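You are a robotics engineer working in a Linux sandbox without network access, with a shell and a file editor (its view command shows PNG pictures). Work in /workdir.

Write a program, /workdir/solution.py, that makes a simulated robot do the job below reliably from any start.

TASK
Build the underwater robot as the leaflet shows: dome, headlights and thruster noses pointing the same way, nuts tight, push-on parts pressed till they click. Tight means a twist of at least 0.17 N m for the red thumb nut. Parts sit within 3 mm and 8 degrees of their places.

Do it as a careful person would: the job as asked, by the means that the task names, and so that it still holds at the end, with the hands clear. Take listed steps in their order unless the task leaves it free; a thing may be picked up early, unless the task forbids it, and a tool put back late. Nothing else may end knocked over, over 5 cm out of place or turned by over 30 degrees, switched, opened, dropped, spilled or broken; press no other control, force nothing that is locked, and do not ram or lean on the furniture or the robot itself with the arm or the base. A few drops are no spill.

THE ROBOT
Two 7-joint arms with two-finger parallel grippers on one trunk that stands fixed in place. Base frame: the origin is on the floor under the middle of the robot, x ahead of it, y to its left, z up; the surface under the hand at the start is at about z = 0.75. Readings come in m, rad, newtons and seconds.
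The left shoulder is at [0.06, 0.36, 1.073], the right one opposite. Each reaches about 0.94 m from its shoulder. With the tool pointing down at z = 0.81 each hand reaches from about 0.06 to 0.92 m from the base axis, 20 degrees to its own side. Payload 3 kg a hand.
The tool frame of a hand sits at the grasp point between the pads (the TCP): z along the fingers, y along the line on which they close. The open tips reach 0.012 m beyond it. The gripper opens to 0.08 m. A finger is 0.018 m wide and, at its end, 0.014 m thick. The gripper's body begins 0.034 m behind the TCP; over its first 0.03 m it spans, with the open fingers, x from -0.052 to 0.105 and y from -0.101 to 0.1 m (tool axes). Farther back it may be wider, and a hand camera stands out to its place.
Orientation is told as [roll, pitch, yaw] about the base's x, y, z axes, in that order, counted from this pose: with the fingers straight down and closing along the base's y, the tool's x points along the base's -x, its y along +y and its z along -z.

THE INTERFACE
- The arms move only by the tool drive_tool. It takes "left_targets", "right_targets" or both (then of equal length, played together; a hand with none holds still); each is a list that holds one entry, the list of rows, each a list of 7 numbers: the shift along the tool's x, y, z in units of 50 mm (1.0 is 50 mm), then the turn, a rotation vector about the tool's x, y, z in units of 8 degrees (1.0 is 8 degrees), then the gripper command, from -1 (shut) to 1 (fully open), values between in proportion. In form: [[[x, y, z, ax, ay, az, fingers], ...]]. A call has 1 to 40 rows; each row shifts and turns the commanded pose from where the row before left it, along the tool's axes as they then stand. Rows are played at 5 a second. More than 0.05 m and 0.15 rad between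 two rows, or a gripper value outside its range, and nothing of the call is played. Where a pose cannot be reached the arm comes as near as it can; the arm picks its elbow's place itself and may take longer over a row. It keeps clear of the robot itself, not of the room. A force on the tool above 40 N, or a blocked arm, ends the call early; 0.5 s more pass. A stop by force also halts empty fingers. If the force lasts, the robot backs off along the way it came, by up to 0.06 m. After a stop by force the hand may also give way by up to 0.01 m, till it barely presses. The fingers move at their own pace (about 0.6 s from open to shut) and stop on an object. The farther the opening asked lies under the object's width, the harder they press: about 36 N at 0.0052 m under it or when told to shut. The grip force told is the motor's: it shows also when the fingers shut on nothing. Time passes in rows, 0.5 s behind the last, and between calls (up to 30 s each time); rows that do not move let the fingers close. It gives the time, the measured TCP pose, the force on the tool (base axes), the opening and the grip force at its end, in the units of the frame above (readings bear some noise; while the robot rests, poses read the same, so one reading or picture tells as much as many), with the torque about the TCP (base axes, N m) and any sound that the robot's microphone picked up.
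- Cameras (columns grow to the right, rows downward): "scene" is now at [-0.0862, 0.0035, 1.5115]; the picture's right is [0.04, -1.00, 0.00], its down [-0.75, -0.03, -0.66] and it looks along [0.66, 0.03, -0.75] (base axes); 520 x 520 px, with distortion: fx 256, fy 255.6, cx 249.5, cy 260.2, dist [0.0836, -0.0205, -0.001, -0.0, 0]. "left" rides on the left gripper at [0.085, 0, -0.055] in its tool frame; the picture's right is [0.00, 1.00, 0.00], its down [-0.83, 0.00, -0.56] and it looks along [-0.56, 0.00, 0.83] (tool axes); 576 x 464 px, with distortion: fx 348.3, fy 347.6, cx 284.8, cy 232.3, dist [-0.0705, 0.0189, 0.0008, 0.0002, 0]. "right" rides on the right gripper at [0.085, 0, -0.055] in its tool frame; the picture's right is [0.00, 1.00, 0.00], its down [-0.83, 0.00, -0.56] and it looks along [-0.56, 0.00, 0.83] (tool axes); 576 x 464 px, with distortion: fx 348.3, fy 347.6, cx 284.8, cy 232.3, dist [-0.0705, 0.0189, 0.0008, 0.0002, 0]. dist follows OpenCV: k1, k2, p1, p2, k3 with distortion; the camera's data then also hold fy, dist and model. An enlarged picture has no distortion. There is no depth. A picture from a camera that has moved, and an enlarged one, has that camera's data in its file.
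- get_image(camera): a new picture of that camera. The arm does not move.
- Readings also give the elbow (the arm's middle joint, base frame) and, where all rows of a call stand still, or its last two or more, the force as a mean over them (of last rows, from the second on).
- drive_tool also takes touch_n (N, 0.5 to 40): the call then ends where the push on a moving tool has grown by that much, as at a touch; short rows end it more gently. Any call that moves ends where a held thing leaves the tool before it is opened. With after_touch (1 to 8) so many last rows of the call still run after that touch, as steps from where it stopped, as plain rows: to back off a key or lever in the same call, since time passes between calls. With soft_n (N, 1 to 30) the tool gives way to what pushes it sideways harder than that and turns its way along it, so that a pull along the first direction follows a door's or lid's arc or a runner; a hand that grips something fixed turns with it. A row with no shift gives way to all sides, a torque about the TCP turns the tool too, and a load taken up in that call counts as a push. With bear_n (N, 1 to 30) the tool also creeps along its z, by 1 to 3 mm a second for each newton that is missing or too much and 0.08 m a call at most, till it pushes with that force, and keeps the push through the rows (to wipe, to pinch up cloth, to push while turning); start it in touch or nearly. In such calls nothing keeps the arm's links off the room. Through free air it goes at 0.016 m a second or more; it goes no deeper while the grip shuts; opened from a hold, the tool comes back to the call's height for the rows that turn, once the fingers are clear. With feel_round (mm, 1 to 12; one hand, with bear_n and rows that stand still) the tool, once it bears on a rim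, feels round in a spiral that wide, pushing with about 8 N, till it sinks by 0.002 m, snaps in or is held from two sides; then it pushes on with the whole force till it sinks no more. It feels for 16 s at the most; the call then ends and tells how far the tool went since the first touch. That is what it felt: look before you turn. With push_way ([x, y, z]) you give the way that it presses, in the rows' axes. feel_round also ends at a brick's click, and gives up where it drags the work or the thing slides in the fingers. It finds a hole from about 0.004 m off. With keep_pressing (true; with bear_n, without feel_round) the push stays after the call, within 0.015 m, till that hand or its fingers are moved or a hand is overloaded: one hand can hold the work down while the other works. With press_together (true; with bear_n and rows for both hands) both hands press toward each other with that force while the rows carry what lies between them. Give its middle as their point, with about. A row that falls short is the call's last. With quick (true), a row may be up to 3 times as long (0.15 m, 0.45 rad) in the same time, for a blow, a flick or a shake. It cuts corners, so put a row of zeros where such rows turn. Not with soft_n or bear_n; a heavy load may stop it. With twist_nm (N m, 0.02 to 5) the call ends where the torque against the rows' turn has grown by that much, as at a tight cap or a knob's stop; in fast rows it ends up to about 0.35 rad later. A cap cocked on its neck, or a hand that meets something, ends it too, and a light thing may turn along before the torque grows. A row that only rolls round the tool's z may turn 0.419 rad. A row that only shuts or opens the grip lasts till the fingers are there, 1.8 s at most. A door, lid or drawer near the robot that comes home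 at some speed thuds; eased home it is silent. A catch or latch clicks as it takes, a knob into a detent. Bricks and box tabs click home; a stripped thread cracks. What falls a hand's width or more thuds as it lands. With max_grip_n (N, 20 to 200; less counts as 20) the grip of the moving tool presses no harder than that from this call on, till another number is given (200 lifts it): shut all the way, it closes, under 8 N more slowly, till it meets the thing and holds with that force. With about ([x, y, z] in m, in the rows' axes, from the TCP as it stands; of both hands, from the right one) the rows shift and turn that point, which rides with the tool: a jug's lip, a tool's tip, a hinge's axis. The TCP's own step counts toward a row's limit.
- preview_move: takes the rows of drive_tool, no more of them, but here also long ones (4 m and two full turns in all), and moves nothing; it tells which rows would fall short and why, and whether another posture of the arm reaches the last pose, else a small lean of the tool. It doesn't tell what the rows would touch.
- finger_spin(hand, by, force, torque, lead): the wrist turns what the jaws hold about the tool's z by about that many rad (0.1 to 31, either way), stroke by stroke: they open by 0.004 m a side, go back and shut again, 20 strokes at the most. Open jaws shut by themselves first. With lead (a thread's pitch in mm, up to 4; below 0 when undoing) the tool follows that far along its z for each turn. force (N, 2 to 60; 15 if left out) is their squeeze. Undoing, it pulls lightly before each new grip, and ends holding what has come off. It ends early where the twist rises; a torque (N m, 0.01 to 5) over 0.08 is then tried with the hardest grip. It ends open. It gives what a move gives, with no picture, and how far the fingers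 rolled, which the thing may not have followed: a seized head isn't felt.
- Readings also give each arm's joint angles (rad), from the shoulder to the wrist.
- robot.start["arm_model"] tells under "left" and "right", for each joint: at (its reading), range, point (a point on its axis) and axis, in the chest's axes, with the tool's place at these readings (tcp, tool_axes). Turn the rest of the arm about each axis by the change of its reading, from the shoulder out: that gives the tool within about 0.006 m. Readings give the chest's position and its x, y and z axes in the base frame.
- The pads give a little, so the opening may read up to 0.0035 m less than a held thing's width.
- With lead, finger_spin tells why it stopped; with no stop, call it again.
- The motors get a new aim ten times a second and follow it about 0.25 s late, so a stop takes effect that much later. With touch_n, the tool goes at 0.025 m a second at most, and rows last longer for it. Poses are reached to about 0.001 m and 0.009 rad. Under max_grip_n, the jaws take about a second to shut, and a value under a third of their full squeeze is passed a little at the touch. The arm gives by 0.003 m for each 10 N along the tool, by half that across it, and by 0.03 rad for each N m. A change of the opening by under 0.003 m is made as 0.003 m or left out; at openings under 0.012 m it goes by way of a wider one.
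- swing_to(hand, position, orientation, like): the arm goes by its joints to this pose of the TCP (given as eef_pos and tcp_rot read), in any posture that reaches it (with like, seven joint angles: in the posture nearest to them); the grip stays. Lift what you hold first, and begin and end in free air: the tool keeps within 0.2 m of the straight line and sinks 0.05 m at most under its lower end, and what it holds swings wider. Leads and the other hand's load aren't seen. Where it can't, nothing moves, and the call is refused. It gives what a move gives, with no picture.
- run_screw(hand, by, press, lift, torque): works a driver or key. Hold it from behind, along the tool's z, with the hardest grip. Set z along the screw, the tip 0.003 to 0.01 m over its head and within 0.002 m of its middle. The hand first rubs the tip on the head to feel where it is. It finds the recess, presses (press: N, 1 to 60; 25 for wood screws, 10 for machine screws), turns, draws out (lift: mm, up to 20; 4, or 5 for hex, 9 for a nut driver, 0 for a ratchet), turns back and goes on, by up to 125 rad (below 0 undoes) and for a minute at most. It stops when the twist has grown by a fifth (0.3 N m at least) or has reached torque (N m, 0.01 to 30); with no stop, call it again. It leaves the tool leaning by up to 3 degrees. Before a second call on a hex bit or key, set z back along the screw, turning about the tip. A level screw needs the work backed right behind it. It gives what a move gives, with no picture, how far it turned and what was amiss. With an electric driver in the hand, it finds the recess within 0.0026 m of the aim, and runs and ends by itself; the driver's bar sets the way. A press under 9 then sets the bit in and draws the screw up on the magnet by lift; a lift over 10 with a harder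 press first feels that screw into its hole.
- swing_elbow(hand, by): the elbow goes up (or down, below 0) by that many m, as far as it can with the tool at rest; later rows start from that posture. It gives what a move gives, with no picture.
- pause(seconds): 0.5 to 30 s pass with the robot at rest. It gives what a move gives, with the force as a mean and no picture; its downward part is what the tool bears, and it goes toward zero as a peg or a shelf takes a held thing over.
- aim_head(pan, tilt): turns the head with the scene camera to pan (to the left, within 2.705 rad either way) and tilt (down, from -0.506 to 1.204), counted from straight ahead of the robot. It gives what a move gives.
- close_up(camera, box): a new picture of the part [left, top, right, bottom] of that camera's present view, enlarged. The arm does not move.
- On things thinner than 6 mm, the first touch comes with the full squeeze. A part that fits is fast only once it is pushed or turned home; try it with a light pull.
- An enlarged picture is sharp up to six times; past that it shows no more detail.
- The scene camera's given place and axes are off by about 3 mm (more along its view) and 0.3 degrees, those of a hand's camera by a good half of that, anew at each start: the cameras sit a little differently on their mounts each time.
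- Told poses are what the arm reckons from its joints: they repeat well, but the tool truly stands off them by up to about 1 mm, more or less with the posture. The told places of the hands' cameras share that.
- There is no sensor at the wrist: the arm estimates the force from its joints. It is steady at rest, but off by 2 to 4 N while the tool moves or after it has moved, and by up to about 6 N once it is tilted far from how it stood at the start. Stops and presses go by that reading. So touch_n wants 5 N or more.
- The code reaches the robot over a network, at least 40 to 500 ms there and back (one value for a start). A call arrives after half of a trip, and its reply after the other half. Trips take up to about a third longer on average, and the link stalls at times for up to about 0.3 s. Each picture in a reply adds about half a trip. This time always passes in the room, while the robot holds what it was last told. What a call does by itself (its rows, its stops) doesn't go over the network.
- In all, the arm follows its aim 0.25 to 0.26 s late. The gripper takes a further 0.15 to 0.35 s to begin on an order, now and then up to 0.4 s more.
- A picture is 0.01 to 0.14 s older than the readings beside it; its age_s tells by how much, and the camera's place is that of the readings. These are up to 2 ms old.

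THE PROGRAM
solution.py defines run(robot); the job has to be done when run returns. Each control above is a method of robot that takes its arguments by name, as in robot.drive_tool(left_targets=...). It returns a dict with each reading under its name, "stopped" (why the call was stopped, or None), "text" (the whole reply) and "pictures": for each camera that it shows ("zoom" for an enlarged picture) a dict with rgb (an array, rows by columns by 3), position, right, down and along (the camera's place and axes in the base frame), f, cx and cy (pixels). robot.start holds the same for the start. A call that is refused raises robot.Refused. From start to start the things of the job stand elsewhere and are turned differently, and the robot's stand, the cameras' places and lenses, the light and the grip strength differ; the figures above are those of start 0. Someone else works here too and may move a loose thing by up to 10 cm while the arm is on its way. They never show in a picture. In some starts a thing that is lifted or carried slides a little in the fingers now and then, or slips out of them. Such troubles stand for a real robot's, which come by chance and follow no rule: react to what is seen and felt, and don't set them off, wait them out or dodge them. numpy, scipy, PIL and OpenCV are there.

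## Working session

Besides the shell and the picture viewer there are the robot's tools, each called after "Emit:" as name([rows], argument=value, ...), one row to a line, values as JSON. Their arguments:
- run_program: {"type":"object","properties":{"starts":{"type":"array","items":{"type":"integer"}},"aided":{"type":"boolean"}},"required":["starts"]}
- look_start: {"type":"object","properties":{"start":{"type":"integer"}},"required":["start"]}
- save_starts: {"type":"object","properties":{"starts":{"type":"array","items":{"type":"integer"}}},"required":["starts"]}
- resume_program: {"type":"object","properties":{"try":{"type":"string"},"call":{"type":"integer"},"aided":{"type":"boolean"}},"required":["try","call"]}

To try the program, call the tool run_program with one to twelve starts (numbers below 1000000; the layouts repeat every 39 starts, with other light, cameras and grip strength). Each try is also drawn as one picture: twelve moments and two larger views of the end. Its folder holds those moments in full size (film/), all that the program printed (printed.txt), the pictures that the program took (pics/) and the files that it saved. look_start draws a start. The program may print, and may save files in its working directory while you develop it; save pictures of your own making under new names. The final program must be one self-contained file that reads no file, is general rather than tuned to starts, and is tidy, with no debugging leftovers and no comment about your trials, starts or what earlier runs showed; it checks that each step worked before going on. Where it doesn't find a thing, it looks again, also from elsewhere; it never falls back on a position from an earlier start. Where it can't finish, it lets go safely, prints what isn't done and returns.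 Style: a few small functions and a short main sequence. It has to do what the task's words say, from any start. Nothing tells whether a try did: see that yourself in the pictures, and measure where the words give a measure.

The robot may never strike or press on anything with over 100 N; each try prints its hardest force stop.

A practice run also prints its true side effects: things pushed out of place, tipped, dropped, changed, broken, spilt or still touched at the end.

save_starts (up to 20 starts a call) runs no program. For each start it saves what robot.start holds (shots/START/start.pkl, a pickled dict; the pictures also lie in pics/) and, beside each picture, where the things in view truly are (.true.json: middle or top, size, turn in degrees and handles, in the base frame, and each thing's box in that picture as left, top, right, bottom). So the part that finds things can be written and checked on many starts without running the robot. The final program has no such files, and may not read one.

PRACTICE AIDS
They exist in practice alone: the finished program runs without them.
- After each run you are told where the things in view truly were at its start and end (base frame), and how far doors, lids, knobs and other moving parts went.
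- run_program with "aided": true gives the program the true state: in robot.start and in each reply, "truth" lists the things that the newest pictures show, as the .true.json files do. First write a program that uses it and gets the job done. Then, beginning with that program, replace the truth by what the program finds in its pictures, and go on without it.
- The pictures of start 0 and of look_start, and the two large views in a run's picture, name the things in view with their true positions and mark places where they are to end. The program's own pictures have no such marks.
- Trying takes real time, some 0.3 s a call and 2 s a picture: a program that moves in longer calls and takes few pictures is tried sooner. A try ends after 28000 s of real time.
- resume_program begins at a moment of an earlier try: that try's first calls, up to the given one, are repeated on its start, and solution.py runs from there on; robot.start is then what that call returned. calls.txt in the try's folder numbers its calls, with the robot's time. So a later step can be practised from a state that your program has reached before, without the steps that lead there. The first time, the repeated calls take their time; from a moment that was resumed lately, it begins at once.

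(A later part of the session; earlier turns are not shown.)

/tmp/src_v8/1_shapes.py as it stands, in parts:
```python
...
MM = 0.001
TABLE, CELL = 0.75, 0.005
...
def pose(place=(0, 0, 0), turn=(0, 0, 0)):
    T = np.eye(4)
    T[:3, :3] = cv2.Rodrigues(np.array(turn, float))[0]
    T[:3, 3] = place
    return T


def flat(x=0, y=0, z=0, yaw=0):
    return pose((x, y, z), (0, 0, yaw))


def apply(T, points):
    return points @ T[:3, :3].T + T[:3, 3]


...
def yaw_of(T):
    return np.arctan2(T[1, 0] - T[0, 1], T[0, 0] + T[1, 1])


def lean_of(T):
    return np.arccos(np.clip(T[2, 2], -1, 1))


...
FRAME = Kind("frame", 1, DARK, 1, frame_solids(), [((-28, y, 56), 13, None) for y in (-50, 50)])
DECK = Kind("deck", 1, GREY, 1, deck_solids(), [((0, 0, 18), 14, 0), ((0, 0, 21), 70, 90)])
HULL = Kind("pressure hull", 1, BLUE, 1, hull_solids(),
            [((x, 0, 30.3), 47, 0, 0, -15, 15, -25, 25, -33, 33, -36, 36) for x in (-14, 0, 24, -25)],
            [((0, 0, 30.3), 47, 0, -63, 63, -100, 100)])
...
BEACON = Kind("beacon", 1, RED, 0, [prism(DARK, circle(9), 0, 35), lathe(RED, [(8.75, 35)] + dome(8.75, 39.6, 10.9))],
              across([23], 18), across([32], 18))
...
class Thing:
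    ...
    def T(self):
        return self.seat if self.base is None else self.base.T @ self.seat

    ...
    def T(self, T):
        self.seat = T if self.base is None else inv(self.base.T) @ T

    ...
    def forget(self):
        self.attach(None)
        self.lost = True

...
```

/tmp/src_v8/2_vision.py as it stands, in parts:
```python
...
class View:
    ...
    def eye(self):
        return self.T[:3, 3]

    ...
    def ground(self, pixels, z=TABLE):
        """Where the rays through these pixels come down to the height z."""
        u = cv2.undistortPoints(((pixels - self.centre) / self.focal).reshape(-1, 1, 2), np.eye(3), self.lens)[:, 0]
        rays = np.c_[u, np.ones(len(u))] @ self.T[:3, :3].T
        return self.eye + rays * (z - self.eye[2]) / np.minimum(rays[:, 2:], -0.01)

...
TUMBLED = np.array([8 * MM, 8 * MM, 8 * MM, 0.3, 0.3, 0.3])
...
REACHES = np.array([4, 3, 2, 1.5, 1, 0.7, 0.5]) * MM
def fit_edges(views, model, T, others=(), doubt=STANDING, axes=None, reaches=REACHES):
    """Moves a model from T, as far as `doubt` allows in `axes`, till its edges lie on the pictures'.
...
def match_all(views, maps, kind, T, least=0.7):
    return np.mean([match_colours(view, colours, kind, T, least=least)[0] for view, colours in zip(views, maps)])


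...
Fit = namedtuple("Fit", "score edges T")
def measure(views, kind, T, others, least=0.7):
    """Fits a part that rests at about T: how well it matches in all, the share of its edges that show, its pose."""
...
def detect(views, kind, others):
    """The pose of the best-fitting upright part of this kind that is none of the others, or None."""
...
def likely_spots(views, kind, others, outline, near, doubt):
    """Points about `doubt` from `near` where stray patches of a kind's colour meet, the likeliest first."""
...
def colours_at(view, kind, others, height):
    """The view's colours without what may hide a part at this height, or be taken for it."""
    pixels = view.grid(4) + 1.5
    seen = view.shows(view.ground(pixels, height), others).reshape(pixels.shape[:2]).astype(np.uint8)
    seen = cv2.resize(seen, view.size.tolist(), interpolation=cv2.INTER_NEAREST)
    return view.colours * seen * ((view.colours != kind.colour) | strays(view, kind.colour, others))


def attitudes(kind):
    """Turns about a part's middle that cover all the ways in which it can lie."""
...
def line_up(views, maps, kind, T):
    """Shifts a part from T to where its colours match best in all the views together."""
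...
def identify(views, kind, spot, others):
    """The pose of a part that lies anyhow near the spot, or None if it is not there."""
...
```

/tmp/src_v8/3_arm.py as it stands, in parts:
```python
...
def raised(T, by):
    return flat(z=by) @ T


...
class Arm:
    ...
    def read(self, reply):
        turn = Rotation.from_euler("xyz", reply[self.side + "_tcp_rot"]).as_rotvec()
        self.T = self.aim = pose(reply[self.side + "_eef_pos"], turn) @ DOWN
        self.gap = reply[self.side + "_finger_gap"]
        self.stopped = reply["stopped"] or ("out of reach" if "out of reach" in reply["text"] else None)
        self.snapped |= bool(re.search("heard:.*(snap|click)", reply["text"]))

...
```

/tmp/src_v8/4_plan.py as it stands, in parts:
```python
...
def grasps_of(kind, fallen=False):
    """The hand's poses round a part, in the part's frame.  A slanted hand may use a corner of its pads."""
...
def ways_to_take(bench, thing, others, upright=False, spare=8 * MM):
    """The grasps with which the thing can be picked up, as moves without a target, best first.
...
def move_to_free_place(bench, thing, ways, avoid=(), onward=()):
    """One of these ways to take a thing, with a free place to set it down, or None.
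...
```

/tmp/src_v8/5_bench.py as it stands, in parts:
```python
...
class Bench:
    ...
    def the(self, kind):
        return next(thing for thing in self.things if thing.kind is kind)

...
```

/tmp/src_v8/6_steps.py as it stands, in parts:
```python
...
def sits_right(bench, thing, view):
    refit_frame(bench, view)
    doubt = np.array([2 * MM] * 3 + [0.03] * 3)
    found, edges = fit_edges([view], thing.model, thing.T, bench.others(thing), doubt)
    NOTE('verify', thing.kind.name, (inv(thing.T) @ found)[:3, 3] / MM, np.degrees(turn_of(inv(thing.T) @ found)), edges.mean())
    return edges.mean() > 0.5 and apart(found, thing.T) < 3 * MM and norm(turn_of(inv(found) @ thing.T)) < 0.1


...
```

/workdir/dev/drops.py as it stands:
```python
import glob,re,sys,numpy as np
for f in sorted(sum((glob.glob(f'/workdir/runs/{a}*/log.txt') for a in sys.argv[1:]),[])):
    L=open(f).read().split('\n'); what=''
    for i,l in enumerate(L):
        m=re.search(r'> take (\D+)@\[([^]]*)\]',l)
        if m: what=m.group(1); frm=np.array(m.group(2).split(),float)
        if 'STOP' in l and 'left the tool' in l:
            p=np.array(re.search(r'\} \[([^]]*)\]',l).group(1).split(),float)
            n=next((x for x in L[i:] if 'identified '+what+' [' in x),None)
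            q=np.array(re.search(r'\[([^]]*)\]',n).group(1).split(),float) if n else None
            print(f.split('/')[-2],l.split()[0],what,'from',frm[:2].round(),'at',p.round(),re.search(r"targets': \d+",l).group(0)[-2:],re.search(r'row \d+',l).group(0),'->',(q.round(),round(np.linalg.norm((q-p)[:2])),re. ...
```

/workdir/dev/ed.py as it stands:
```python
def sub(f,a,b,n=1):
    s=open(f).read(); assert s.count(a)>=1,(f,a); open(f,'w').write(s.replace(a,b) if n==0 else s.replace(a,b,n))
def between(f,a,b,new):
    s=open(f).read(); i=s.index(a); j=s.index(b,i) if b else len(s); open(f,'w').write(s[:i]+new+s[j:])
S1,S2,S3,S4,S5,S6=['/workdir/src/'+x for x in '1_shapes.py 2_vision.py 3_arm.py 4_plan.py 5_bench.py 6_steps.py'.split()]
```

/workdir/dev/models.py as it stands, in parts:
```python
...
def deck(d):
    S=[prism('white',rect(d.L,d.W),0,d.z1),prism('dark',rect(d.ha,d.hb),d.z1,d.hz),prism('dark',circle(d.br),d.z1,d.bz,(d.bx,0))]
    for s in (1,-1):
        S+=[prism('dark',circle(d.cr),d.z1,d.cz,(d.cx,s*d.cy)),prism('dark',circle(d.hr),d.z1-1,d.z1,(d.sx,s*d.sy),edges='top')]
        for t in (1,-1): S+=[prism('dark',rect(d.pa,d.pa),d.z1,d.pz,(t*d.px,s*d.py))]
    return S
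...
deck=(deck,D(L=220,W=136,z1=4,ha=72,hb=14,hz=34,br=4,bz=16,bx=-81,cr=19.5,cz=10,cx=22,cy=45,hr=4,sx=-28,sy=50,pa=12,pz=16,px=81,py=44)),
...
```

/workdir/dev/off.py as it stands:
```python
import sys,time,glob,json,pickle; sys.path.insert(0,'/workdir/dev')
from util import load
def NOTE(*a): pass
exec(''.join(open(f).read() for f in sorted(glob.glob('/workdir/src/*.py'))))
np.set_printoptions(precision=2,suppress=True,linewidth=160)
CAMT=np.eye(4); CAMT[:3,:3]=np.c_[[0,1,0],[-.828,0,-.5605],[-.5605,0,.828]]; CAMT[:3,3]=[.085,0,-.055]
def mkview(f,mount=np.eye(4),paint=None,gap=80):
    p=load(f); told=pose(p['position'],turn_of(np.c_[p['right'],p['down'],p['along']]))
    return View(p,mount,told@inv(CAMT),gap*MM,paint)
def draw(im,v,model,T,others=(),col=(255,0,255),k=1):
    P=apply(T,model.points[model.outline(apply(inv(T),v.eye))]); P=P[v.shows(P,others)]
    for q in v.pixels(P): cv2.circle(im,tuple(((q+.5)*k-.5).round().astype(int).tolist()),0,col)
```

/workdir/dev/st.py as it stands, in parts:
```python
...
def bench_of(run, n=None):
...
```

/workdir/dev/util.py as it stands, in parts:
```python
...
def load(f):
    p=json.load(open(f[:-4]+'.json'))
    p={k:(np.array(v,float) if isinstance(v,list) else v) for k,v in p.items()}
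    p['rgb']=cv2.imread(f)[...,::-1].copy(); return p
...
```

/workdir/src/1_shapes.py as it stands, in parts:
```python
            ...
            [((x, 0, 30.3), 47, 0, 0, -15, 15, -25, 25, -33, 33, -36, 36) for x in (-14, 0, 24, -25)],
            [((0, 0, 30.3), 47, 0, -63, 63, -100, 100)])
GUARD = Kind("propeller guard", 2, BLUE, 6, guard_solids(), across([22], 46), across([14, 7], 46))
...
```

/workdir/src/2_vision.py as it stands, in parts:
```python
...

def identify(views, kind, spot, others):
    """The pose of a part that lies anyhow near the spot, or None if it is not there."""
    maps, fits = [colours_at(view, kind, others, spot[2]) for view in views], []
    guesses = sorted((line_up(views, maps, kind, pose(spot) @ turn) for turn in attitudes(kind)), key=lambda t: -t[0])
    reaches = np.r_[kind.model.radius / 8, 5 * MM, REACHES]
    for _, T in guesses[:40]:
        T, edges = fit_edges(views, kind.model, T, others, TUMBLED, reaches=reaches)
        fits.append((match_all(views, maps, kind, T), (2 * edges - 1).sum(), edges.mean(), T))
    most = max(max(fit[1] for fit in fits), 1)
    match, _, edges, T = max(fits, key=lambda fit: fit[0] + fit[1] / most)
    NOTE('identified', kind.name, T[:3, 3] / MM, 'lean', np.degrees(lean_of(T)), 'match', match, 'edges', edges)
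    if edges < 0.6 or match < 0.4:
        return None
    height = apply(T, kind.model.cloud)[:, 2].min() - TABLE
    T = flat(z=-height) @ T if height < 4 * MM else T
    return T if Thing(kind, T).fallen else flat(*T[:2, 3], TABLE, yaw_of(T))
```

View /tmp/s2.png

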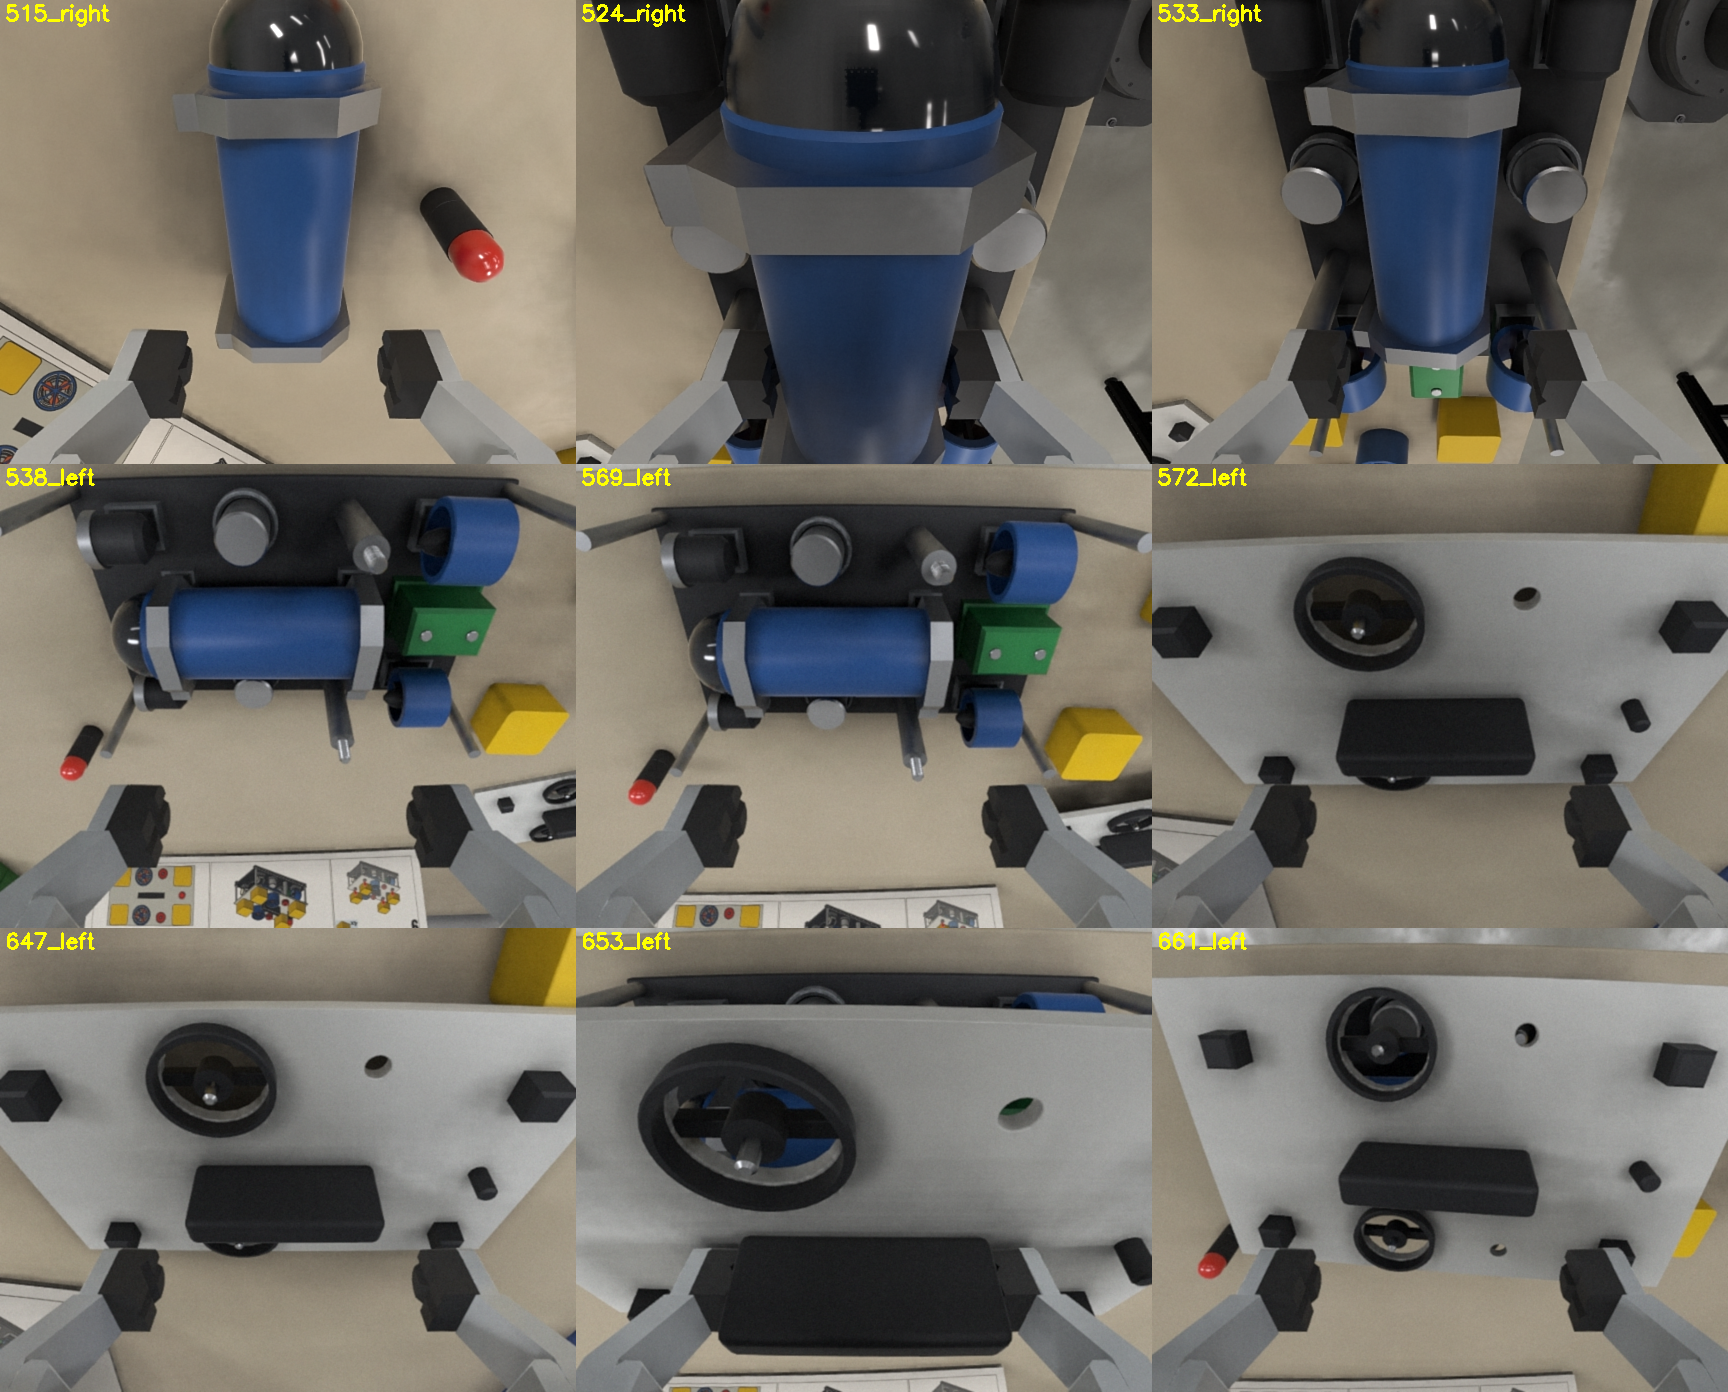

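```bash
cd /workdir && cat > /tmp/h1.py <<'E'
exec(open('/workdir/dev/st.py').read())
b=bench_of('033_start21',339)
P='/workdir/runs/032_start21/pics/'
def V(n,gap=80):
    f=glob.glob(P+f'{n}_*.png')[0]; a=next(a for a in b.arms if a.side in f.split('/')[-1]); return mkview(f,a.mount,a.paint,gap)
hull=b.the(HULL); hull.forget()
others=[t for t in b.others() if t.kind in (FRAME,BEACON) or t.base is not None]
def NOTE(*a): print(*a)
def roll_of(T): return np.degrees(np.arctan2(T[2,1],T[2,2]))
AX=flat(z=30.3*MM)
for ns in [(393,396,399),(427,430,433),(459,462,465),(485,488,491)]:
    vs=[V(n) for n in ns]
    spot=np.mean([v.ground(v.centre[None],TABLE+.025)[0] for v in vs],0)
    spot=next(likely_spots(vs,HULL,others,b.outline,spot,.06),spot)
    t=time.time(); T=identify(vs,HULL,spot,others); print(ns,'t',time.time()-t)
    if T is None: continue
    print('roll',roll_of(T))
    for r in range(0,360,60):
        U,e=fit_edges(vs,HULL.model,T@AX@pose(turn=(np.radians(r),0,0))@inv(AX),others,TUMBLED)
        print('   ',r,round(roll_of(U)),len(e),round(e.mean(),3),round((2*e-1).sum()),apply(U,HULL.model.cloud)[:,2].min().round(4))
E
python3 /tmp/h1.py
```

```text
spot [820. -70. 766.] 0.848295702062957
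identified pressure hull [792.06 -51.92 774.71] lean 90.03621533740122 match 0.8306989629178975 edges 0.882588
(393, 396, 399) t 52.91643285751343
roll -90.0362154737035
    0 -90 1765 0.879 1337 0.7484
    60 -33 1652 0.711 697 0.7379
    120 23 1608 0.661 519 0.7377
    180 94 1806 0.678 644 0.7467
    240 149 1837 0.629 475 0.7433
    300 -153 1753 0.703 710 0.7438
spot [815. -20. 774.] 0.8288033157833139
identified pressure hull [789.93  -3.06 774.81] lean 90.14098275403124 match 0.8066940961520639 edges 0.86538404
(427, 430, 433) t 42.3520770072937
roll -90.14098290027422
    0 -90 1746 0.864 1272 0.7485
    60 -33 1618 0.676 570 0.7384
    120 22 1599 0.658 505 0.7393
    180 91 1782 0.651 539 0.7483
    240 149 1838 0.591 334 0.7439
    300 -153 1803 0.684 663 0.7442
spot [885.   0. 766.] 0.8226481568972198
identified pressure hull [916.32 -11.37 773.13] lean 90.11747466713123 match 0.8395596065239449 edges 0.868762
(459, 462, 465) t 29.97160577774048
roll 90.11748327384736
    0 90 1805 0.863 1310 0.7463
    60 153 1772 0.664 581 0.7422
    120 -155 1694 0.635 459 0.7421
    180 -93 1778 0.703 723 0.7461
    240 -24 1655 0.662 535 0.7373
    300 33 1584 0.714 677 0.7368
spot [890.   0. 758.] 0.8409079276064987
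identified pressure hull [915.56 -11.46 773.96] lean 90.94982379628972 match 0.8091655901622997 edges 0.7894312
(485, 488, 491) t 57.92847394943237
roll 90.94983862220582
    0 90 1811 0.854 1282 0.7469
    60 155 1847 0.69 703 0.7419
    120 -149 1744 0.652 529 0.741
    180 -82 1802 0.652 546 0.7448
    240 -24 1646 0.659 522 0.737
    300 33 1581 0.708 657 0.7362
```

```bash
cd /workdir && cat > /tmp/stat.py <<'E'
import re,glob,collections,numpy as np
H=collections.defaultdict(list);Vf=collections.defaultdict(list);S=collections.defaultdict(list)
for f in sorted(glob.glob('runs/02[6-9]*/log.txt')+glob.glob('runs/03[013]*/log.txt')):
    L=open(f).read().split('\n'); want=None
    for l in L:
        m=re.match(r'#(\d+) \d+s held (.*?) \[.* share ([\d.]+)',l)
        if m: H[m[2]].append((float(m[3]),f[5:-8],m[1]))
        m=re.match(r'#(\d+) \d+s verify (.*?) \[.* ([\d.]+)$',l)
        if m: Vf[m[2]].append((float(m[3]),f[5:-8],m[1]))
        m=re.match(r'#(\d+) \d+s > take (.*?)@\[(\S+) (\S+)',l)
        if m: want=(m[2],float(m[3]),float(m[4]),'lean' in l.split('cost')[0])
        m=re.match(r'#(\d+) \d+s    seen (.*?) \[(\S+) (\S+).* score ([-\d.]+) ([\d.]+)',l)
        if m and want and m[2]==want[0] and np.hypot(float(m[3])-want[1],float(m[4])-want[2])<15:
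            S[m[2]].append((float(m[6]),float(m[5]),f[5:-8],m[1],want[3])); want=None
for name,D in (('held',H),('verify',Vf),('take',S)):
    print('==',name)
    for k,v in D.items():
        v.sort(); a=np.array([x[0] for x in v]); print(k,len(a),np.percentile(a,[1,5,50]).round(2),v[:4])
E
python3 /tmp/stat.py
```

```text
== held
thumb nut 68 [0.9  0.92 0.97] [(0.89, '031_start125', '437'), (0.9, '031_start123', '460'), (0.91, '030_start120', '64'), (0.91, '030_start122', '152')]
propeller guard 86 [0.74 0.8  0.9 ] [(0.73, '030_start117', '77'), (0.74, '030_start118', '689'), (0.74, '030_start118', '692'), (0.8, '030_start122', '137')]
ballast weight 62 [0.77 0.85 0.96] [(0.73, '030_start121', '189'), (0.8, '030_start93', '125'), (0.85, '030_start117', '192'), (0.85, '030_start96', '217')]
thruster 69 [0.78 0.84 0.94] [(0.76, '030_start122', '393'), (0.79, '030_start92', '416'), (0.8, '030_start122', '169'), (0.84, '030_start92', '405')]
pressure hull 37 [0.69 0.74 0.89] [(0.67, '030_start121', '174'), (0.72, '030_start118', '421'), (0.74, '030_start93', '317'), (0.78, '030_start120', '342')]
battery pack 31 [0.83 0.88 0.93] [(0.81, '030_start95', '168'), (0.88, '030_start119', '168'), (0.88, '030_start121', '383'), (0.88, '030_start96', '234')]
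headlight 44 [0.81 0.9  0.95] [(0.75, '030_start118', '356'), (0.9, '030_start95', '206'), (0.9, '031_start125', '250'), (0.91, '031_start126', '224')]
deck 22 [0.85 0.87 0.93] [(0.84, '030_start117', '365'), (0.87, '030_start97', '360'), (0.87, '030_start97', '363'), (0.89, '030_start118', '461')]
propeller 43 [0.62 0.75 0.83] [(0.59, '030_start97', '523'), (0.66, '030_start97', '528'), (0.75, '030_start92', '829'), (0.75, '030_start92', '851')]
beacon 32 [0.83 0.85 0.94] [(0.83, '030_start97', '618'), (0.84, '030_start97', '621'), (0.85, '031_start124', '606'), (0.86, '030_start120', '645')]
float 117 [0.86 0.88 0.98] [(0.84, '030_start97', '738'), (0.86, '030_start118', '772'), (0.86, '031_start125', '715'), (0.86, '031_start126', '685')]
== verify
ballast weight 90 [0.82 0.84 0.89] [(0.8, '030_start95', '136'), (0.82, '027_start50', '166'), (0.83, '030_start119', '136'), (0.84, '027_start47', '163')]
battery pack 8 [0.77 0.77 0.8 ] [(0.77, '027_start47', '199'), (0.77, '027_start48', '202'), (0.79, '027_start79', '222'), (0.8, '027_start50', '205')]
headlight 16 [0.84 0.85 0.9 ] [(0.84, '027_start47', '237'), (0.85, '027_start48', '224'), (0.85, '027_start50', '246'), (0.85, '027_start80', '210')]
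thruster 16 [0.85 0.87 0.96] [(0.85, '027_start47', '258'), (0.88, '027_start80', '254'), (0.93, '027_start48', '281'), (0.94, '027_start47', '284')]
pressure hull 45 [0.85 0.87 0.92] [(0.85, '030_start120', '371'), (0.86, '030_start95', '318'), (0.87, '027_start80', '286'), (0.87, '028_start39', '357')]
deck 45 [0.82 0.82 0.89] [(0.82, '028_start85', '351'), (0.82, '029_start86', '384'), (0.82, '030_start118', '469'), (0.82, '030_start96', '400')]
thumb nut 90 [0.85 0.87 0.93] [(0.85, '028_start58', '442'), (0.85, '029_start88', '602'), (0.86, '028_start55', '437'), (0.87, '027_start49', '513')]
propeller 16 [0.67 0.68 0.72] [(0.67, '027_start50', '491'), (0.68, '027_start48', '493'), (0.69, '027_start48', '474'), (0.7, '027_start47', '495')]
beacon 8 [0.99 0.99 1.  ] [(0.99, '027_start47', '536'), (0.99, '027_start50', '537'), (0.99, '027_start54', '748'), (0.99, '027_start80', '589')]
propeller guard 16 [0.9  0.9  0.93] [(0.9, '027_start47', '557'), (0.9, '027_start50', '585'), (0.9, '027_start79', '629'), (0.91, '027_start54', '770')]
float 32 [0.96 0.97 0.99] [(0.95, '027_start47', '658'), (0.97, '027_start50', '609'), (0.97, '027_start80', '728'), (0.98, '027_start47', '639')]
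== take
thruster 149 [0.03 0.68 0.83] [(0.01, -0.43, '029_start81', '255', False), (0.02, -0.41, '028_start56', '220', False), (0.05, -0.44, '030_start122', '39', False), (0.12, -0.41, '029_start89', '54', False)]
propeller guard 186 [0.06 0.76 0.87] [(0.03, -0.45, '030_start94', '534', False), (0.04, -0.47, '030_start118', '41', False), (0.06, -0.44, '029_start86', '58', False), (0.09, -0.48, '028_start39', '86', False)]
thumb nut 170 [0.36 0.88 0.95] [(0.04, -0.42, '027_start79', '105', False), (0.07, -0.38, '028_start57', '397', False), (0.49, 0.56, '028_start57', '73', False), (0.84, 0.89, '030_start118', '119', False)]
ballast weight 119 [0.15 0.7  0.81] [(0.02, -0.3, '030_start96', '180', False), (0.04, -0.29, '030_start92', '122', False), (0.67, 0.79, '030_start120', '178', False), (0.67, 0.86, '027_start47', '166', False)]
frame 46 [0.63 0.72 0.86] [(0.62, 0.71, '033_start21', '145', False), (0.65, 0.71, '030_start93', '136', False), (0.72, 0.78, '028_start56', '106', False), (0.73, 0.75, '027_start48', '120', False)]
battery pack 61 [0.47 0.78 0.9 ] [(0.05, -0.39, '029_start56', '160', False), (0.75, 0.85, '031_start125', '198', False), (0.77, 0.88, '030_start95', '162', False), (0.78, 0.85, '027_start50', '189', False)]
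headlight 110 [0.8  0.85 0.92] [(0.58, 0.48, '030_start97', '242', False), (0.8, 0.81, '030_start118', '350', False), (0.83, 0.64, '030_start97', '206', False), (0.84, 0.71, '030_start97', '260', False)]
pressure hull 104 [0.58 0.64 0.88] [(0.58, 0.76, '027_start50', '309', False), (0.58, 0.77, '030_start97', '226', False), (0.59, 0.61, '028_start81', '251', False), (0.61, 0.65, '029_start81', '303', False)]
deck 46 [0.57 0.68 0.91] [(0.56, 0.83, '028_start83', '336', False), (0.59, 0.84, '028_start58', '306', False), (0.68, 0.86, '030_start93', '333', False), (0.7, 0.89, '027_start80', '291', False)]
propeller 98 [0.7  0.71 0.76] [(0.69, 0.85, '030_start119', '465', False), (0.7, 0.83, '027_start51', '516', False), (0.7, 0.83, '028_start81', '468', False), (0.7, 0.84, '030_start121', '767', False)]
beacon 58 [0.46 0.61 0.85] [(0.29, 0.04, '027_start54', '629', False), (0.59, 0.73, '027_start80', '555', False), (0.61, 0.71, '027_start50', '518', False), (0.61, 0.76, '030_start119', '482', False)]
float 192 [0.57 0.63 0.8 ] [(0.12, -0.26, '028_start81', '747', False), (0.57, 0.79, '029_start56', '685', False), (0.57, 0.8, '029_start56', '642', False), (0.58, 0.82, '029_start56', '665', False)]
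```

```bash
cd /workdir && cat > /tmp/h2.py <<'E'
exec(open('/workdir/dev/st.py').read())
b=bench_of('033_start21',339)
P='/workdir/runs/032_start21/pics/'
def V(n,gap=80):
    f=glob.glob(P+f'{n}_*.png')[0]; a=next(a for a in b.arms if a.side in f.split('/')[-1]); return mkview(f,a.mount,a.paint,gap)
def NOTE(*a): print('      ',*a)
hull=b.the(HULL); fr=b.the(FRAME); deck=b.the(DECK)
print(fr.T[:3,3], hull.T[:3,3], hull.base is fr)
print('sits', sits_right(b,hull,V(533,52)))
AX=flat(z=30.3*MM)
for n,g in((533,52),(538,78)):
  for r in (0,90,180,270):
    U,e=fit_edges([V(n,g)],HULL.model,hull.T@AX@pose(turn=(np.radians(r),0,0))@inv(AX),b.others(hull),TUMBLED)
    print(n,r,len(e),e.mean().round(2),(2*e-1).sum().round(),(U-hull.T)[:3,3]*1e3)
# deck
deck.forget(); others=[t for t in b.others()]
for ns in [(554,557,563,566),(579,582,588,591),(666,669,674,677),(683,686,691,694)]:
    vs=[V(n) for n in ns]
    T=detect(vs,DECK,others); print(ns,None if T is None else (T[:3,3],np.degrees(yaw_of(T))))
    if T is not None:
        print([np.round(measure([v],DECK,T,others)[:2],2) for v in vs])
        U,e=fit_edges(vs,DECK.model,T,others,TUMBLED,reaches=np.r_[15*MM,10*MM,6*MM,REACHES]); print(U[:3,3],np.degrees(lean_of(U)),e.mean())
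    near=np.array([.80,.30,.8]) if ns[0]<600 else np.array([.62,.06,.84])
    print(list(likely_spots(vs,DECK,others,b.outline,near,.2)))
E
python3 /tmp/h2.py
```

```text
[0.62 0.06 0.75] [0.62 0.05 0.76] True
       refit frame [-0.08 -2.38  0.31] 0.8296473639935745 share 0.8762115 310
       verify pressure hull [ 0.16  1.35 -0.39] [-2.19 -0.47 -0.04] 0.7904009
sits True
533 0 441 0.85 307.0 [-1.93 -0.13 -0.32]
533 90 517 0.94 451.0 [32.61  0.38 25.91]
533 180 521 0.63 136.0 [ 0.45  0.32 60.33]
533 270 526 0.66 168.0 [-27.83   0.63  29.57]
538 0 429 0.86 306.0 [-1.37  2.77 -1.73]
538 90 520 0.9 411.0 [32.63  2.06 24.6 ]
538 180 553 0.7 217.0 [ 2.75  0.91 58.94]
538 270 555 0.72 246.0 [-28.59   2.01  27.35]
(554, 557, 563, 566) (array([0.82, 0.32, 0.75]), np.float64(-77.91792818018872))
[array([0.58, 0.47]), array([0., 0.]), array([0.68, 0.53]), array([0.69, 0.51])]
[0.82 0.32 0.77] 14.126529333603038 0.927105
       spot [820. 295. 758.] 0.986294320827713
       spot [810. 335. 758.] 0.9598348502335567
       spot [820. 255. 758.] 0.8551858795460112
[array([0.82, 0.3 , 0.76]), array([0.81, 0.34, 0.76]), array([0.82, 0.26, 0.76])]
(579, 582, 588, 591) (array([0.82, 0.32, 0.75]), np.float64(-77.58452437223576))
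[array([0.63, 0.5 ]), array([0., 0.]), array([0.69, 0.6 ]), array([0.69, 0.54])]
[0.82 0.32 0.77] 13.990515473345722 0.9320399
       spot [820. 295. 758.] 0.9891972622510853
       spot [810. 335. 758.] 0.9632068553585027
       spot [820. 255. 758.] 0.8556076310229869
[array([0.82, 0.3 , 0.76]), array([0.81, 0.34, 0.76]), array([0.82, 0.26, 0.76])]
(666, 669, 674, 677) None
       spot [645.   5. 878.] 0.33825013207955745
       spot [610. 110. 758.] 0.318447712061032
       spot [625. -30. 814.] 0.30149434226053407
[array([0.65, 0.01, 0.88]), array([0.61, 0.11, 0.76]), array([ 0.63, -0.03,  0.81])]
(683, 686, 691, 694) None
       spot [630. 110. 830.] 0.5694220503982224
       spot [625.  70. 758.] 0.5572391670495618
       spot [620.  30. 758.] 0.5253744515651805
[array([0.63, 0.11, 0.83]), array([0.63, 0.07, 0.76]), array([0.62, 0.03, 0.76])]
```

```bash
cd /workdir && python3 - <<'E'
exec(open('/workdir/dev/ed.py').read())
sub(S2,'''def identify(views, kind, spot, others):
    """The pose of a part that lies anyhow near the spot, or None if it is not there."""
    maps, fits = [colours_at(view, kind, others, spot[2]) for view in views], []
    guesses = sorted((line_up(views, maps, kind, pose(spot) @ turn) for turn in attitudes(kind)), key=lambda t: -t[0])
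    reaches = np.r_[kind.model.radius / 8, 5 * MM, REACHES]
    for _, T in guesses[:40]:
        T, edges = fit_edges(views, kind.model, T, others, TUMBLED, reaches=reaches)
        fits.append((match_all(views, maps, kind, T), (2 * edges - 1).sum(), edges.mean(), T))
    most = max(max(fit[1] for fit in fits), 1)
    match, _, edges, T = max(fits, key=lambda fit: fit[0] + fit[1] / most)
''','''def look_alikes(kind, T):
    """T, and T turned by quarters about each of the part's axes."""
    turns = [np.zeros(3)] + [axis * quarters * np.pi / 2 for axis, quarters in product(np.eye(3), (1, 2, 3))]
    return [T @ pose(kind.model.centre, turn) @ pose(-kind.model.centre) for turn in turns]


def best_fit(views, maps, kind, guesses, others):
    """Fits a part freely from each guess; returns the best fit's colour match, share of edges and pose."""
    fits, reaches = [], np.r_[kind.model.radius / 8, 5 * MM, REACHES]
    for T in guesses:
        T, edges = fit_edges(views, kind.model, T, others, TUMBLED, reaches=reaches)
        fits.append(((2 * edges - 1).sum(), Fit(match_all(views, maps, kind, T), edges.mean(), T)))
    most = max(max(confirmed for confirmed, _ in fits), 1)
    NOTE('fits', np.array([(f.score, f.edges, c / most) for c, f in sorted(fits, key=lambda e: -e[1].score - e[0] / most)[:4]]))
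    return max(fits, key=lambda entry: entry[0] / most + entry[1].score)[1]


def identify(views, kind, spot, others):
    """The pose of a part that lies anyhow near the spot, or None if it is not there."""
    maps = [colours_at(view, kind, others, spot[2]) for view in views]
    guesses = sorted((line_up(views, maps, kind, pose(spot) @ turn) for turn in attitudes(kind)), key=lambda t: -t[0])
    T = best_fit(views, maps, kind, [T for _, T in guesses[:40]], others).T
    match, edges, T = best_fit(views, maps, kind, look_alikes(kind, T), others)
''')
E
cat > /tmp/h3.py <<'E'
exec(open('/workdir/dev/st.py').read())
b=bench_of('033_start21',339)
P='/workdir/runs/032_start21/pics/'
def V(n,gap=80):
    f=glob.glob(P+f'{n}_*.png')[0]; a=next(a for a in b.arms if a.side in f.split('/')[-1]); return mkview(f,a.mount,a.paint,gap)
hull=b.the(HULL); hull.forget()
others=b.others()
def NOTE(*a): print('   ',*[x.round(2).tolist() if isinstance(x,np.ndarray) else x for x in a])
def roll_of(T): return np.degrees(np.arctan2(T[2,1],T[2,2]))
for ns in [(485,488,491)]:
    vs=[V(n) for n in ns]
    for spot in ([.89,0,.758],[.90,-.01,.775],[.915,0,.79]):
        t=time.time(); T=identify(vs,HULL,np.array(spot),others); print(ns,'t',time.time()-t, roll_of(T))
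hull.T=T; hull.lost=False
pickle.dump(T,open('/tmp/hullT.pkl','wb'))
w=ways_to_take(b,hull,b.others(hull)); print(len(w),[round(x.cost,1) for x in w[:5]])
E
python3 /tmp/h3.py
```

```text
    fits [[0.81, 0.79, 1.0], [0.83, 0.8, 0.88], [0.8, 0.74, 0.79], [0.89, 0.64, 0.5]]
    fits [[0.82, 0.86, 1.0], [0.83, 0.8, 0.72], [0.84, 0.72, 0.59], [0.86, 0.67, 0.47]]
    identified pressure hull [916.03, -11.65, 773.58] lean 90.36238352536077 match 0.8223053522443843 edges 0.86110526
(485, 488, 491) t 62.70361542701721 90.36239086190716
    fits [[0.79, 0.85, 1.0], [0.82, 0.81, 0.93], [0.83, 0.82, 0.8], [0.85, 0.71, 0.63]]
    fits [[0.82, 0.86, 1.0], [0.83, 0.81, 0.74], [0.84, 0.71, 0.58], [0.86, 0.67, 0.47]]
    identified pressure hull [916.03, -11.65, 773.59] lean 90.36428008791718 match 0.8223053522443843 edges 0.8581026
(485, 488, 491) t 67.34616994857788 90.36428759744398
    fits [[0.82, 0.86, 1.0], [0.84, 0.72, 0.63], [0.82, 0.72, 0.64], [0.81, 0.72, 0.59]]
    fits [[0.83, 0.86, 1.0], [0.83, 0.81, 0.74], [0.84, 0.71, 0.59], [0.86, 0.67, 0.48]]
    identified pressure hull [916.03, -11.65, 773.56] lean 90.33235689960408 match 0.8271180862880244 edges 0.85527295
(485, 488, 491) t 66.68894100189209 90.33236355742252
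0 []
```

```bash
cd /workdir && python3 - <<'E'
exec(open('/workdir/dev/ed.py').read())
sub(S1,'''            [((0, 0, 30.3), 47, 0, -63, 63, -100, 100)])''','''            [((x, 0, 30.3), 47, 0, -63, 63, -90, 90, -110, 110, 180) for x in (0, 24, -25)])''')
E
cat > /tmp/h4.py <<'E'
exec(open('/workdir/dev/st.py').read())
b=bench_of('033_start21',339)
hull=b.the(HULL); hull.forget(); hull.lost=False
T=pickle.load(open('/tmp/hullT.pkl','rb')); hull.T=T
t=time.time(); print(len(grasps_of(HULL,True)),time.time()-t)
def show(m):
    return None if not m else (m.arm.side,round(m.cost,1),m.target[:3,3].round(3),round(np.degrees(lean_of(m.target))))
t=time.time();w=ways_to_take(b,hull,b.others(hull)); print(len(w),[round(x.cost,1) for x in w[:5]],time.time()-t)
t=time.time();m=move_to_free_place(b,hull,w); print(show(m),time.time()-t)
AX=flat(z=30.3*MM)
rng=np.random.default_rng(1)
for i in range(14):
    r=rng.choice([90,-90,180,135,-135,45,-45]); x=rng.uniform(.75,.92); y=rng.uniform(-.3,.05); yaw=rng.uniform(-np.pi,np.pi)
    T=flat(x,y,0,yaw)@pose(turn=(np.radians(r),0,0))@inv(AX); T=raised(T,TABLE-apply(T,HULL.model.cloud)[:,2].min()); hull.T=T
    t=time.time();w=ways_to_take(b,hull,b.others(hull)); m=move_to_free_place(b,hull,w) if w else None
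    print(r,round(x,2),round(y,2),round(np.degrees(yaw)),len(w),show(m),round(time.time()-t))
E
python3 /tmp/h4.py
```

```text
5180 38.63179016113281
2 [np.float64(5.1), np.float64(5.1)] 0.6271457672119141
('right', np.float64(6.9), array([ 0.75, -0.26,  0.76]), 34) 0.324312686920166
135 0.91 -0.25 162 68 ('right', np.float64(7.6), array([ 0.71, -0.27,  0.78]), 86) 1
135 0.8 -0.15 118 517 ('right', np.float64(1.2), array([ 0.75, -0.25,  0.8 ]), 135) 4
-90 0.84 -0.29 91 46 ('right', np.float64(4.4), array([ 0.76, -0.27,  0.76]), 26) 2
180 0.84 -0.18 104 51 ('right', np.float64(2.5), array([ 0.75, -0.26,  0.81]), 180) 2
90 0.83 -0.25 -35 316 ('right', np.float64(4.3), array([ 0.74, -0.25,  0.76]), 26) 2
180 0.78 -0.21 90 640 ('right', np.float64(6.5), array([ 0.61, -0.14,  0.81]), 95) 5
90 0.83 0.04 166 181 ('left', np.float64(6.3), array([ 0.69, -0.17,  0.76]), 26) 2
-90 0.87 -0.11 -80 6 ('right', np.float64(5.9), array([ 0.75, -0.22,  0.78]), 90) 1
45 0.91 -0.12 -138 28 ('right', np.float64(2.8), array([ 0.77, -0.26,  0.75]), 0) 1
-90 0.86 -0.03 41 37 ('right', np.float64(9.5), array([ 0.74, -0.29,  0.76]), 26) 1
45 0.76 -0.11 -15 1090 ('right', np.float64(2.2), array([ 0.75, -0.26,  0.75]), 0) 6
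-45 0.76 -0.08 127 199 ('right', np.float64(2.7), array([ 0.72, -0.27,  0.75]), 0) 6
-90 0.79 -0.01 3 395 ('right', np.float64(15.9), array([ 0.78, -0.25,  0.76]), 26) 4
-135 0.84 -0.04 -127 168 ('right', np.float64(2.1), array([ 0.77, -0.26,  0.8 ]), 135) 1
```

```bash
cd /workdir && cat dev/sum.sh; for b in 027 028 029 030 031; do bash dev/sum.sh $b | grep " from "; done; awk '$1>=352 && $1<=430' runs/032_start21/calls.txt | awk '{printf "%s:%s:%s ", $1,$2,substr($4,1,5)}'; ls runs/032_start21/pics/*.png | wc -l; grep -n get_image runs/032_start21/calls.txt | awk -F'[: ]' '{print $2}' > /tmp/a.txt; ls runs/032_start21/pics/*.png | xargs -n1 basename | grep -v ^000 > /tmp/b.txt; paste /tmp/a.txt /tmp/b.txt | sed -n '68,122p' | tr '\n' ' '
```

```text
cd /workdir; for d in runs/$1_*; do echo "== $d $(cat $d/printed.txt | head -3)"; grep -h "TROUBLE\|Traceback" $d/log.txt | sed 's/TROUBLE //; s/stopped in row.*hand)://' | cut -c1-110; done; python3 dev/drops.py $1 | tail -20
027_start51 #123 ballast weight from [ 791. -102.] at [ 794. -102.  857.] 39 row 4 -> (array([ 793., -102.,  751.]), 1, 'lean 0')
027_start54 #104 ballast weight from [785. -84.] at [784. -84. 840.] 19 row 4 -> (array([788., -81., 752.]), 4, 'lean 0')
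027_start54 #388 pressure hull from [ 819. -226.] at [ 815. -204.  889.] 27 row 6 -> (array([ 821., -147.,  750.]), 57, 'lean 0')
027_start54 #661 beacon from [ 801. -128.] at [ 724. -185.  874.] 38 row 24 -> (array([ 580., -153.,  761.]), 148, 'lean 90')
027_start54 #821 float from [696. 313.] at [689. 299. 926.] 27 row 9 -> (array([731., 321., 771.]), 47, 'lean 89')
027_start79 #289 thruster from [ 645. -327.] at [ 643. -324.  895.] 32 row 5 -> (array([ 643., -322.,  759.]), 2, 'lean 72')
027_start80 #446 propeller from [ 593. -232.] at [ 593. -233.  897.] 22 row 7 -> (array([ 592., -230.,  748.]), 3, 'lean 0')
027_start80 #480 propeller from [ 592. -230.] at [ 592. -230.  830.] 22 row 3 -> (array([ 592., -231.,  748.]), 1, 'lean 0')
== runs/028_start81 Giving up: the left arm was stopped on its way: stopped in row 17 (left hand): the force on the tool passed its limit at 40 N (the readings are from after the stop); the commanded pose is now the measured one. Not fitted: float
028_start56 #426 pressure hull from [762.  57.] at [759.  68. 889.] 18 row 6 -> (array([772.,  79., 747.]), 17, 'lean 0')
028_start56 #574 thumb nut from [ 639. -120.] at [ 636. -111.  869.] 21 row 7 -> (array([ 639., -120.,  750.]), 10, 'lean 2')
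029_start51 #284 pressure hull from [ 789. -105.] at [787. -93. 871.] 20 row 4 -> (array([786., -94., 749.]), 2, 'lean 0')
029_start88 #387 thruster from [ 702. -115.] at [ 698. -112.  888.] 24 row 6 -> (array([ 810., -245.,  759.]), 174, 'lean 72')
029_start91 #220 headlight from [ 700. -158.] at [ 695. -136.  852.] 16 row 6 -> (array([ 668., -176.,  757.]), 48, 'lean 79')
030_start118 #178 ballast weight from [ 793. -139.] at [ 794. -141.  842.] 27 row 4 -> (array([ 787., -146.,  749.]), 9, 'lean 0')
030_start118 #256 headlight from [ 715. -222.] at [664. -15. 812.] 20 row 20 -> (array([756.,  41., 755.]), 108, 'lean 79')
030_start120 #96 thruster from [711. -97.] at [710. -96. 866.] 22 row 4 -> (array([713., -93., 748.]), 4, 'lean 0')
030_start120 #244 headlight from [ 746. -259.] at [628. -76. 870.] 21 row 15 -> (array([ 650., -110.,  748.]), 40, 'lean 1')
030_start120 #590 beacon from [ 776. -214.] at [713. -69. 892.] 28 row 14 -> (array([724., -92., 747.]), 26, 'lean 1')
030_start121 #75 propeller guard from [665. 160.] at [673. 231. 868.] 22 row 9 -> (array([671., 192., 748.]), 39, 'lean 0')
030_start121 #306 battery pack from [ 805. -180.] at [ 798. -166.  848.] 28 row 5 -> (array([ 792., -171.,  764.]), 7, 'lean 89')
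030_start121 #656 thumb nut from [ 611. -105.] at [ 610. -108.  870.] 13 row 7 -> (array([ 612., -107.,  751.]), 2, 'lean 1')
030_start122 #86 thruster from [646. -21.] at [645. -20. 855.] 20 row 4 -> (array([650., -16., 747.]), 6, 'lean 0')
030_start122 #323 thruster from [ 712. -360.] at [ 710. -353.  858.] 32 row 5 -> (array([ 716., -369.,  758.]), 17, 'lean 72')
030_start122 #355 thruster from [ 716. -369.] at [ 700. -433.  797.] 26 row 26 -> (array([ 667., -422.,  755.]), 34, 'lean 69')
030_start92 #207 battery pack from [ 804. -289.] at [ 791. -259.  847.] 32 row 6 -> (array([ 805., -285.,  749.]), 30, 'lean 0')
030_start92 #324 thruster from [ 588. -149.] at [606. -74. 889.] 26 row 10 -> (array([ 690., -245.,  755.]), 191, 'lean 70')
031_start124 #340 deck from [830. 369.] at [813. 338. 833.] 26 row 6 -> None
352:822.9:drive 353:824.1:pause 354:824.2:get_i 355:829.3:drive 356:830.5:pause 357:830.6:get_i 358:838.7:drive 359:840.1:pause 360:840.2:get_i 361:876.0:drive 362:877.3:pause 363:877.5:get_i 364:878.9:drive 365:881.0:drive 366:882.7:drive 367:884.7:drive 368:889.8:drive 369:891.0:pause 370:891.2:get_i 371:893.7:drive 372:894.9:pause 373:895.0:get_i 374:902.3:drive 375:904.0:swing 376:911.2:drive 377:912.4:pause 378:912.5:get_i 379:915.0:drive 380:916.3:pause 381:916.4:get_i 382:936.2:drive 383:937.4:swing 384:941.4:drive 385:942.6:pause 386:942.7:get_i 387:947.7:drive 388:948.9:pause 389:949.0:get_i 390:956.9:drive 391:958.1:pause 392:958.2:get_i 393:993.9:drive 394:995.1:pause 395:995.2:get_i 396:996.6:drive 397:998.6:drive 398:1000.3:drive 399:1002.1:drive 400:1006.8:drive 401:1008.1:pause 402:1008.2:get_i 403:1010.8:drive 404:1012.0:pause 405:1012.1:get_i 406:1019.3:drive 407:1020.8:swing 408:1028.1:drive 409:1029.3:pause 410:1029.4:get_i 411:1032.0:drive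 412:1033.2:pause 413:1033.3:get_i 414:1048.0:drive 415:1049.2:pause 416:1049.4:get_i 417:1051.9:drive 418:1053.1:pause 419:1053.2:get_i 420:1056.8:drive 421:1058.0:pause 422:1058.1:get_i 423:1093.4:drive 424:1095.4:swing 425:1102.5:drive 426:1103.7:pause 427:1103.9:get_i 428:1106.4:drive 429:1107.6:pause 430:1107.7:get_i 171
346	384_left.png 349	387_left.png 354	393_right.png 357	396_right.png 360	399_right.png 363	403_right.png 370	410_right.png 373	413_right.png 378	418_left.png 381	421_left.png 386	427_right.png 389	430_right.png 392	433_right.png 395	437_right.png 402	444_right.png 405	447_right.png 410	452_left.png 413	455_left.png 416	459_left.png 419	462_left.png 422	465_left.png 427	471_right.png 430	474_right.png 435	479_left.png 438	482_left.png 441	485_left.png 444	488_left.png 447	491_left.png 452	497_right.png 458	503_right.png 464	509_right.png 467	512_right.png 470	515_right.png 476	521_right.png 479	524_right.png 487	533_right.png 492	538_left.png 495	541_left.png 503	549_left.png 508	554_right.png 511	557_right.png 516	563_left.png 519	566_left.png 522	569_left.png 525	572_left.png 532	579_right.png 535	582_right.png 540	588_left.png 543	591_left.png 546	594_left.png 549	597_left.png 556	604_right.png 559	607_right.png 564	613_left.png 567	616_left.png 
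```

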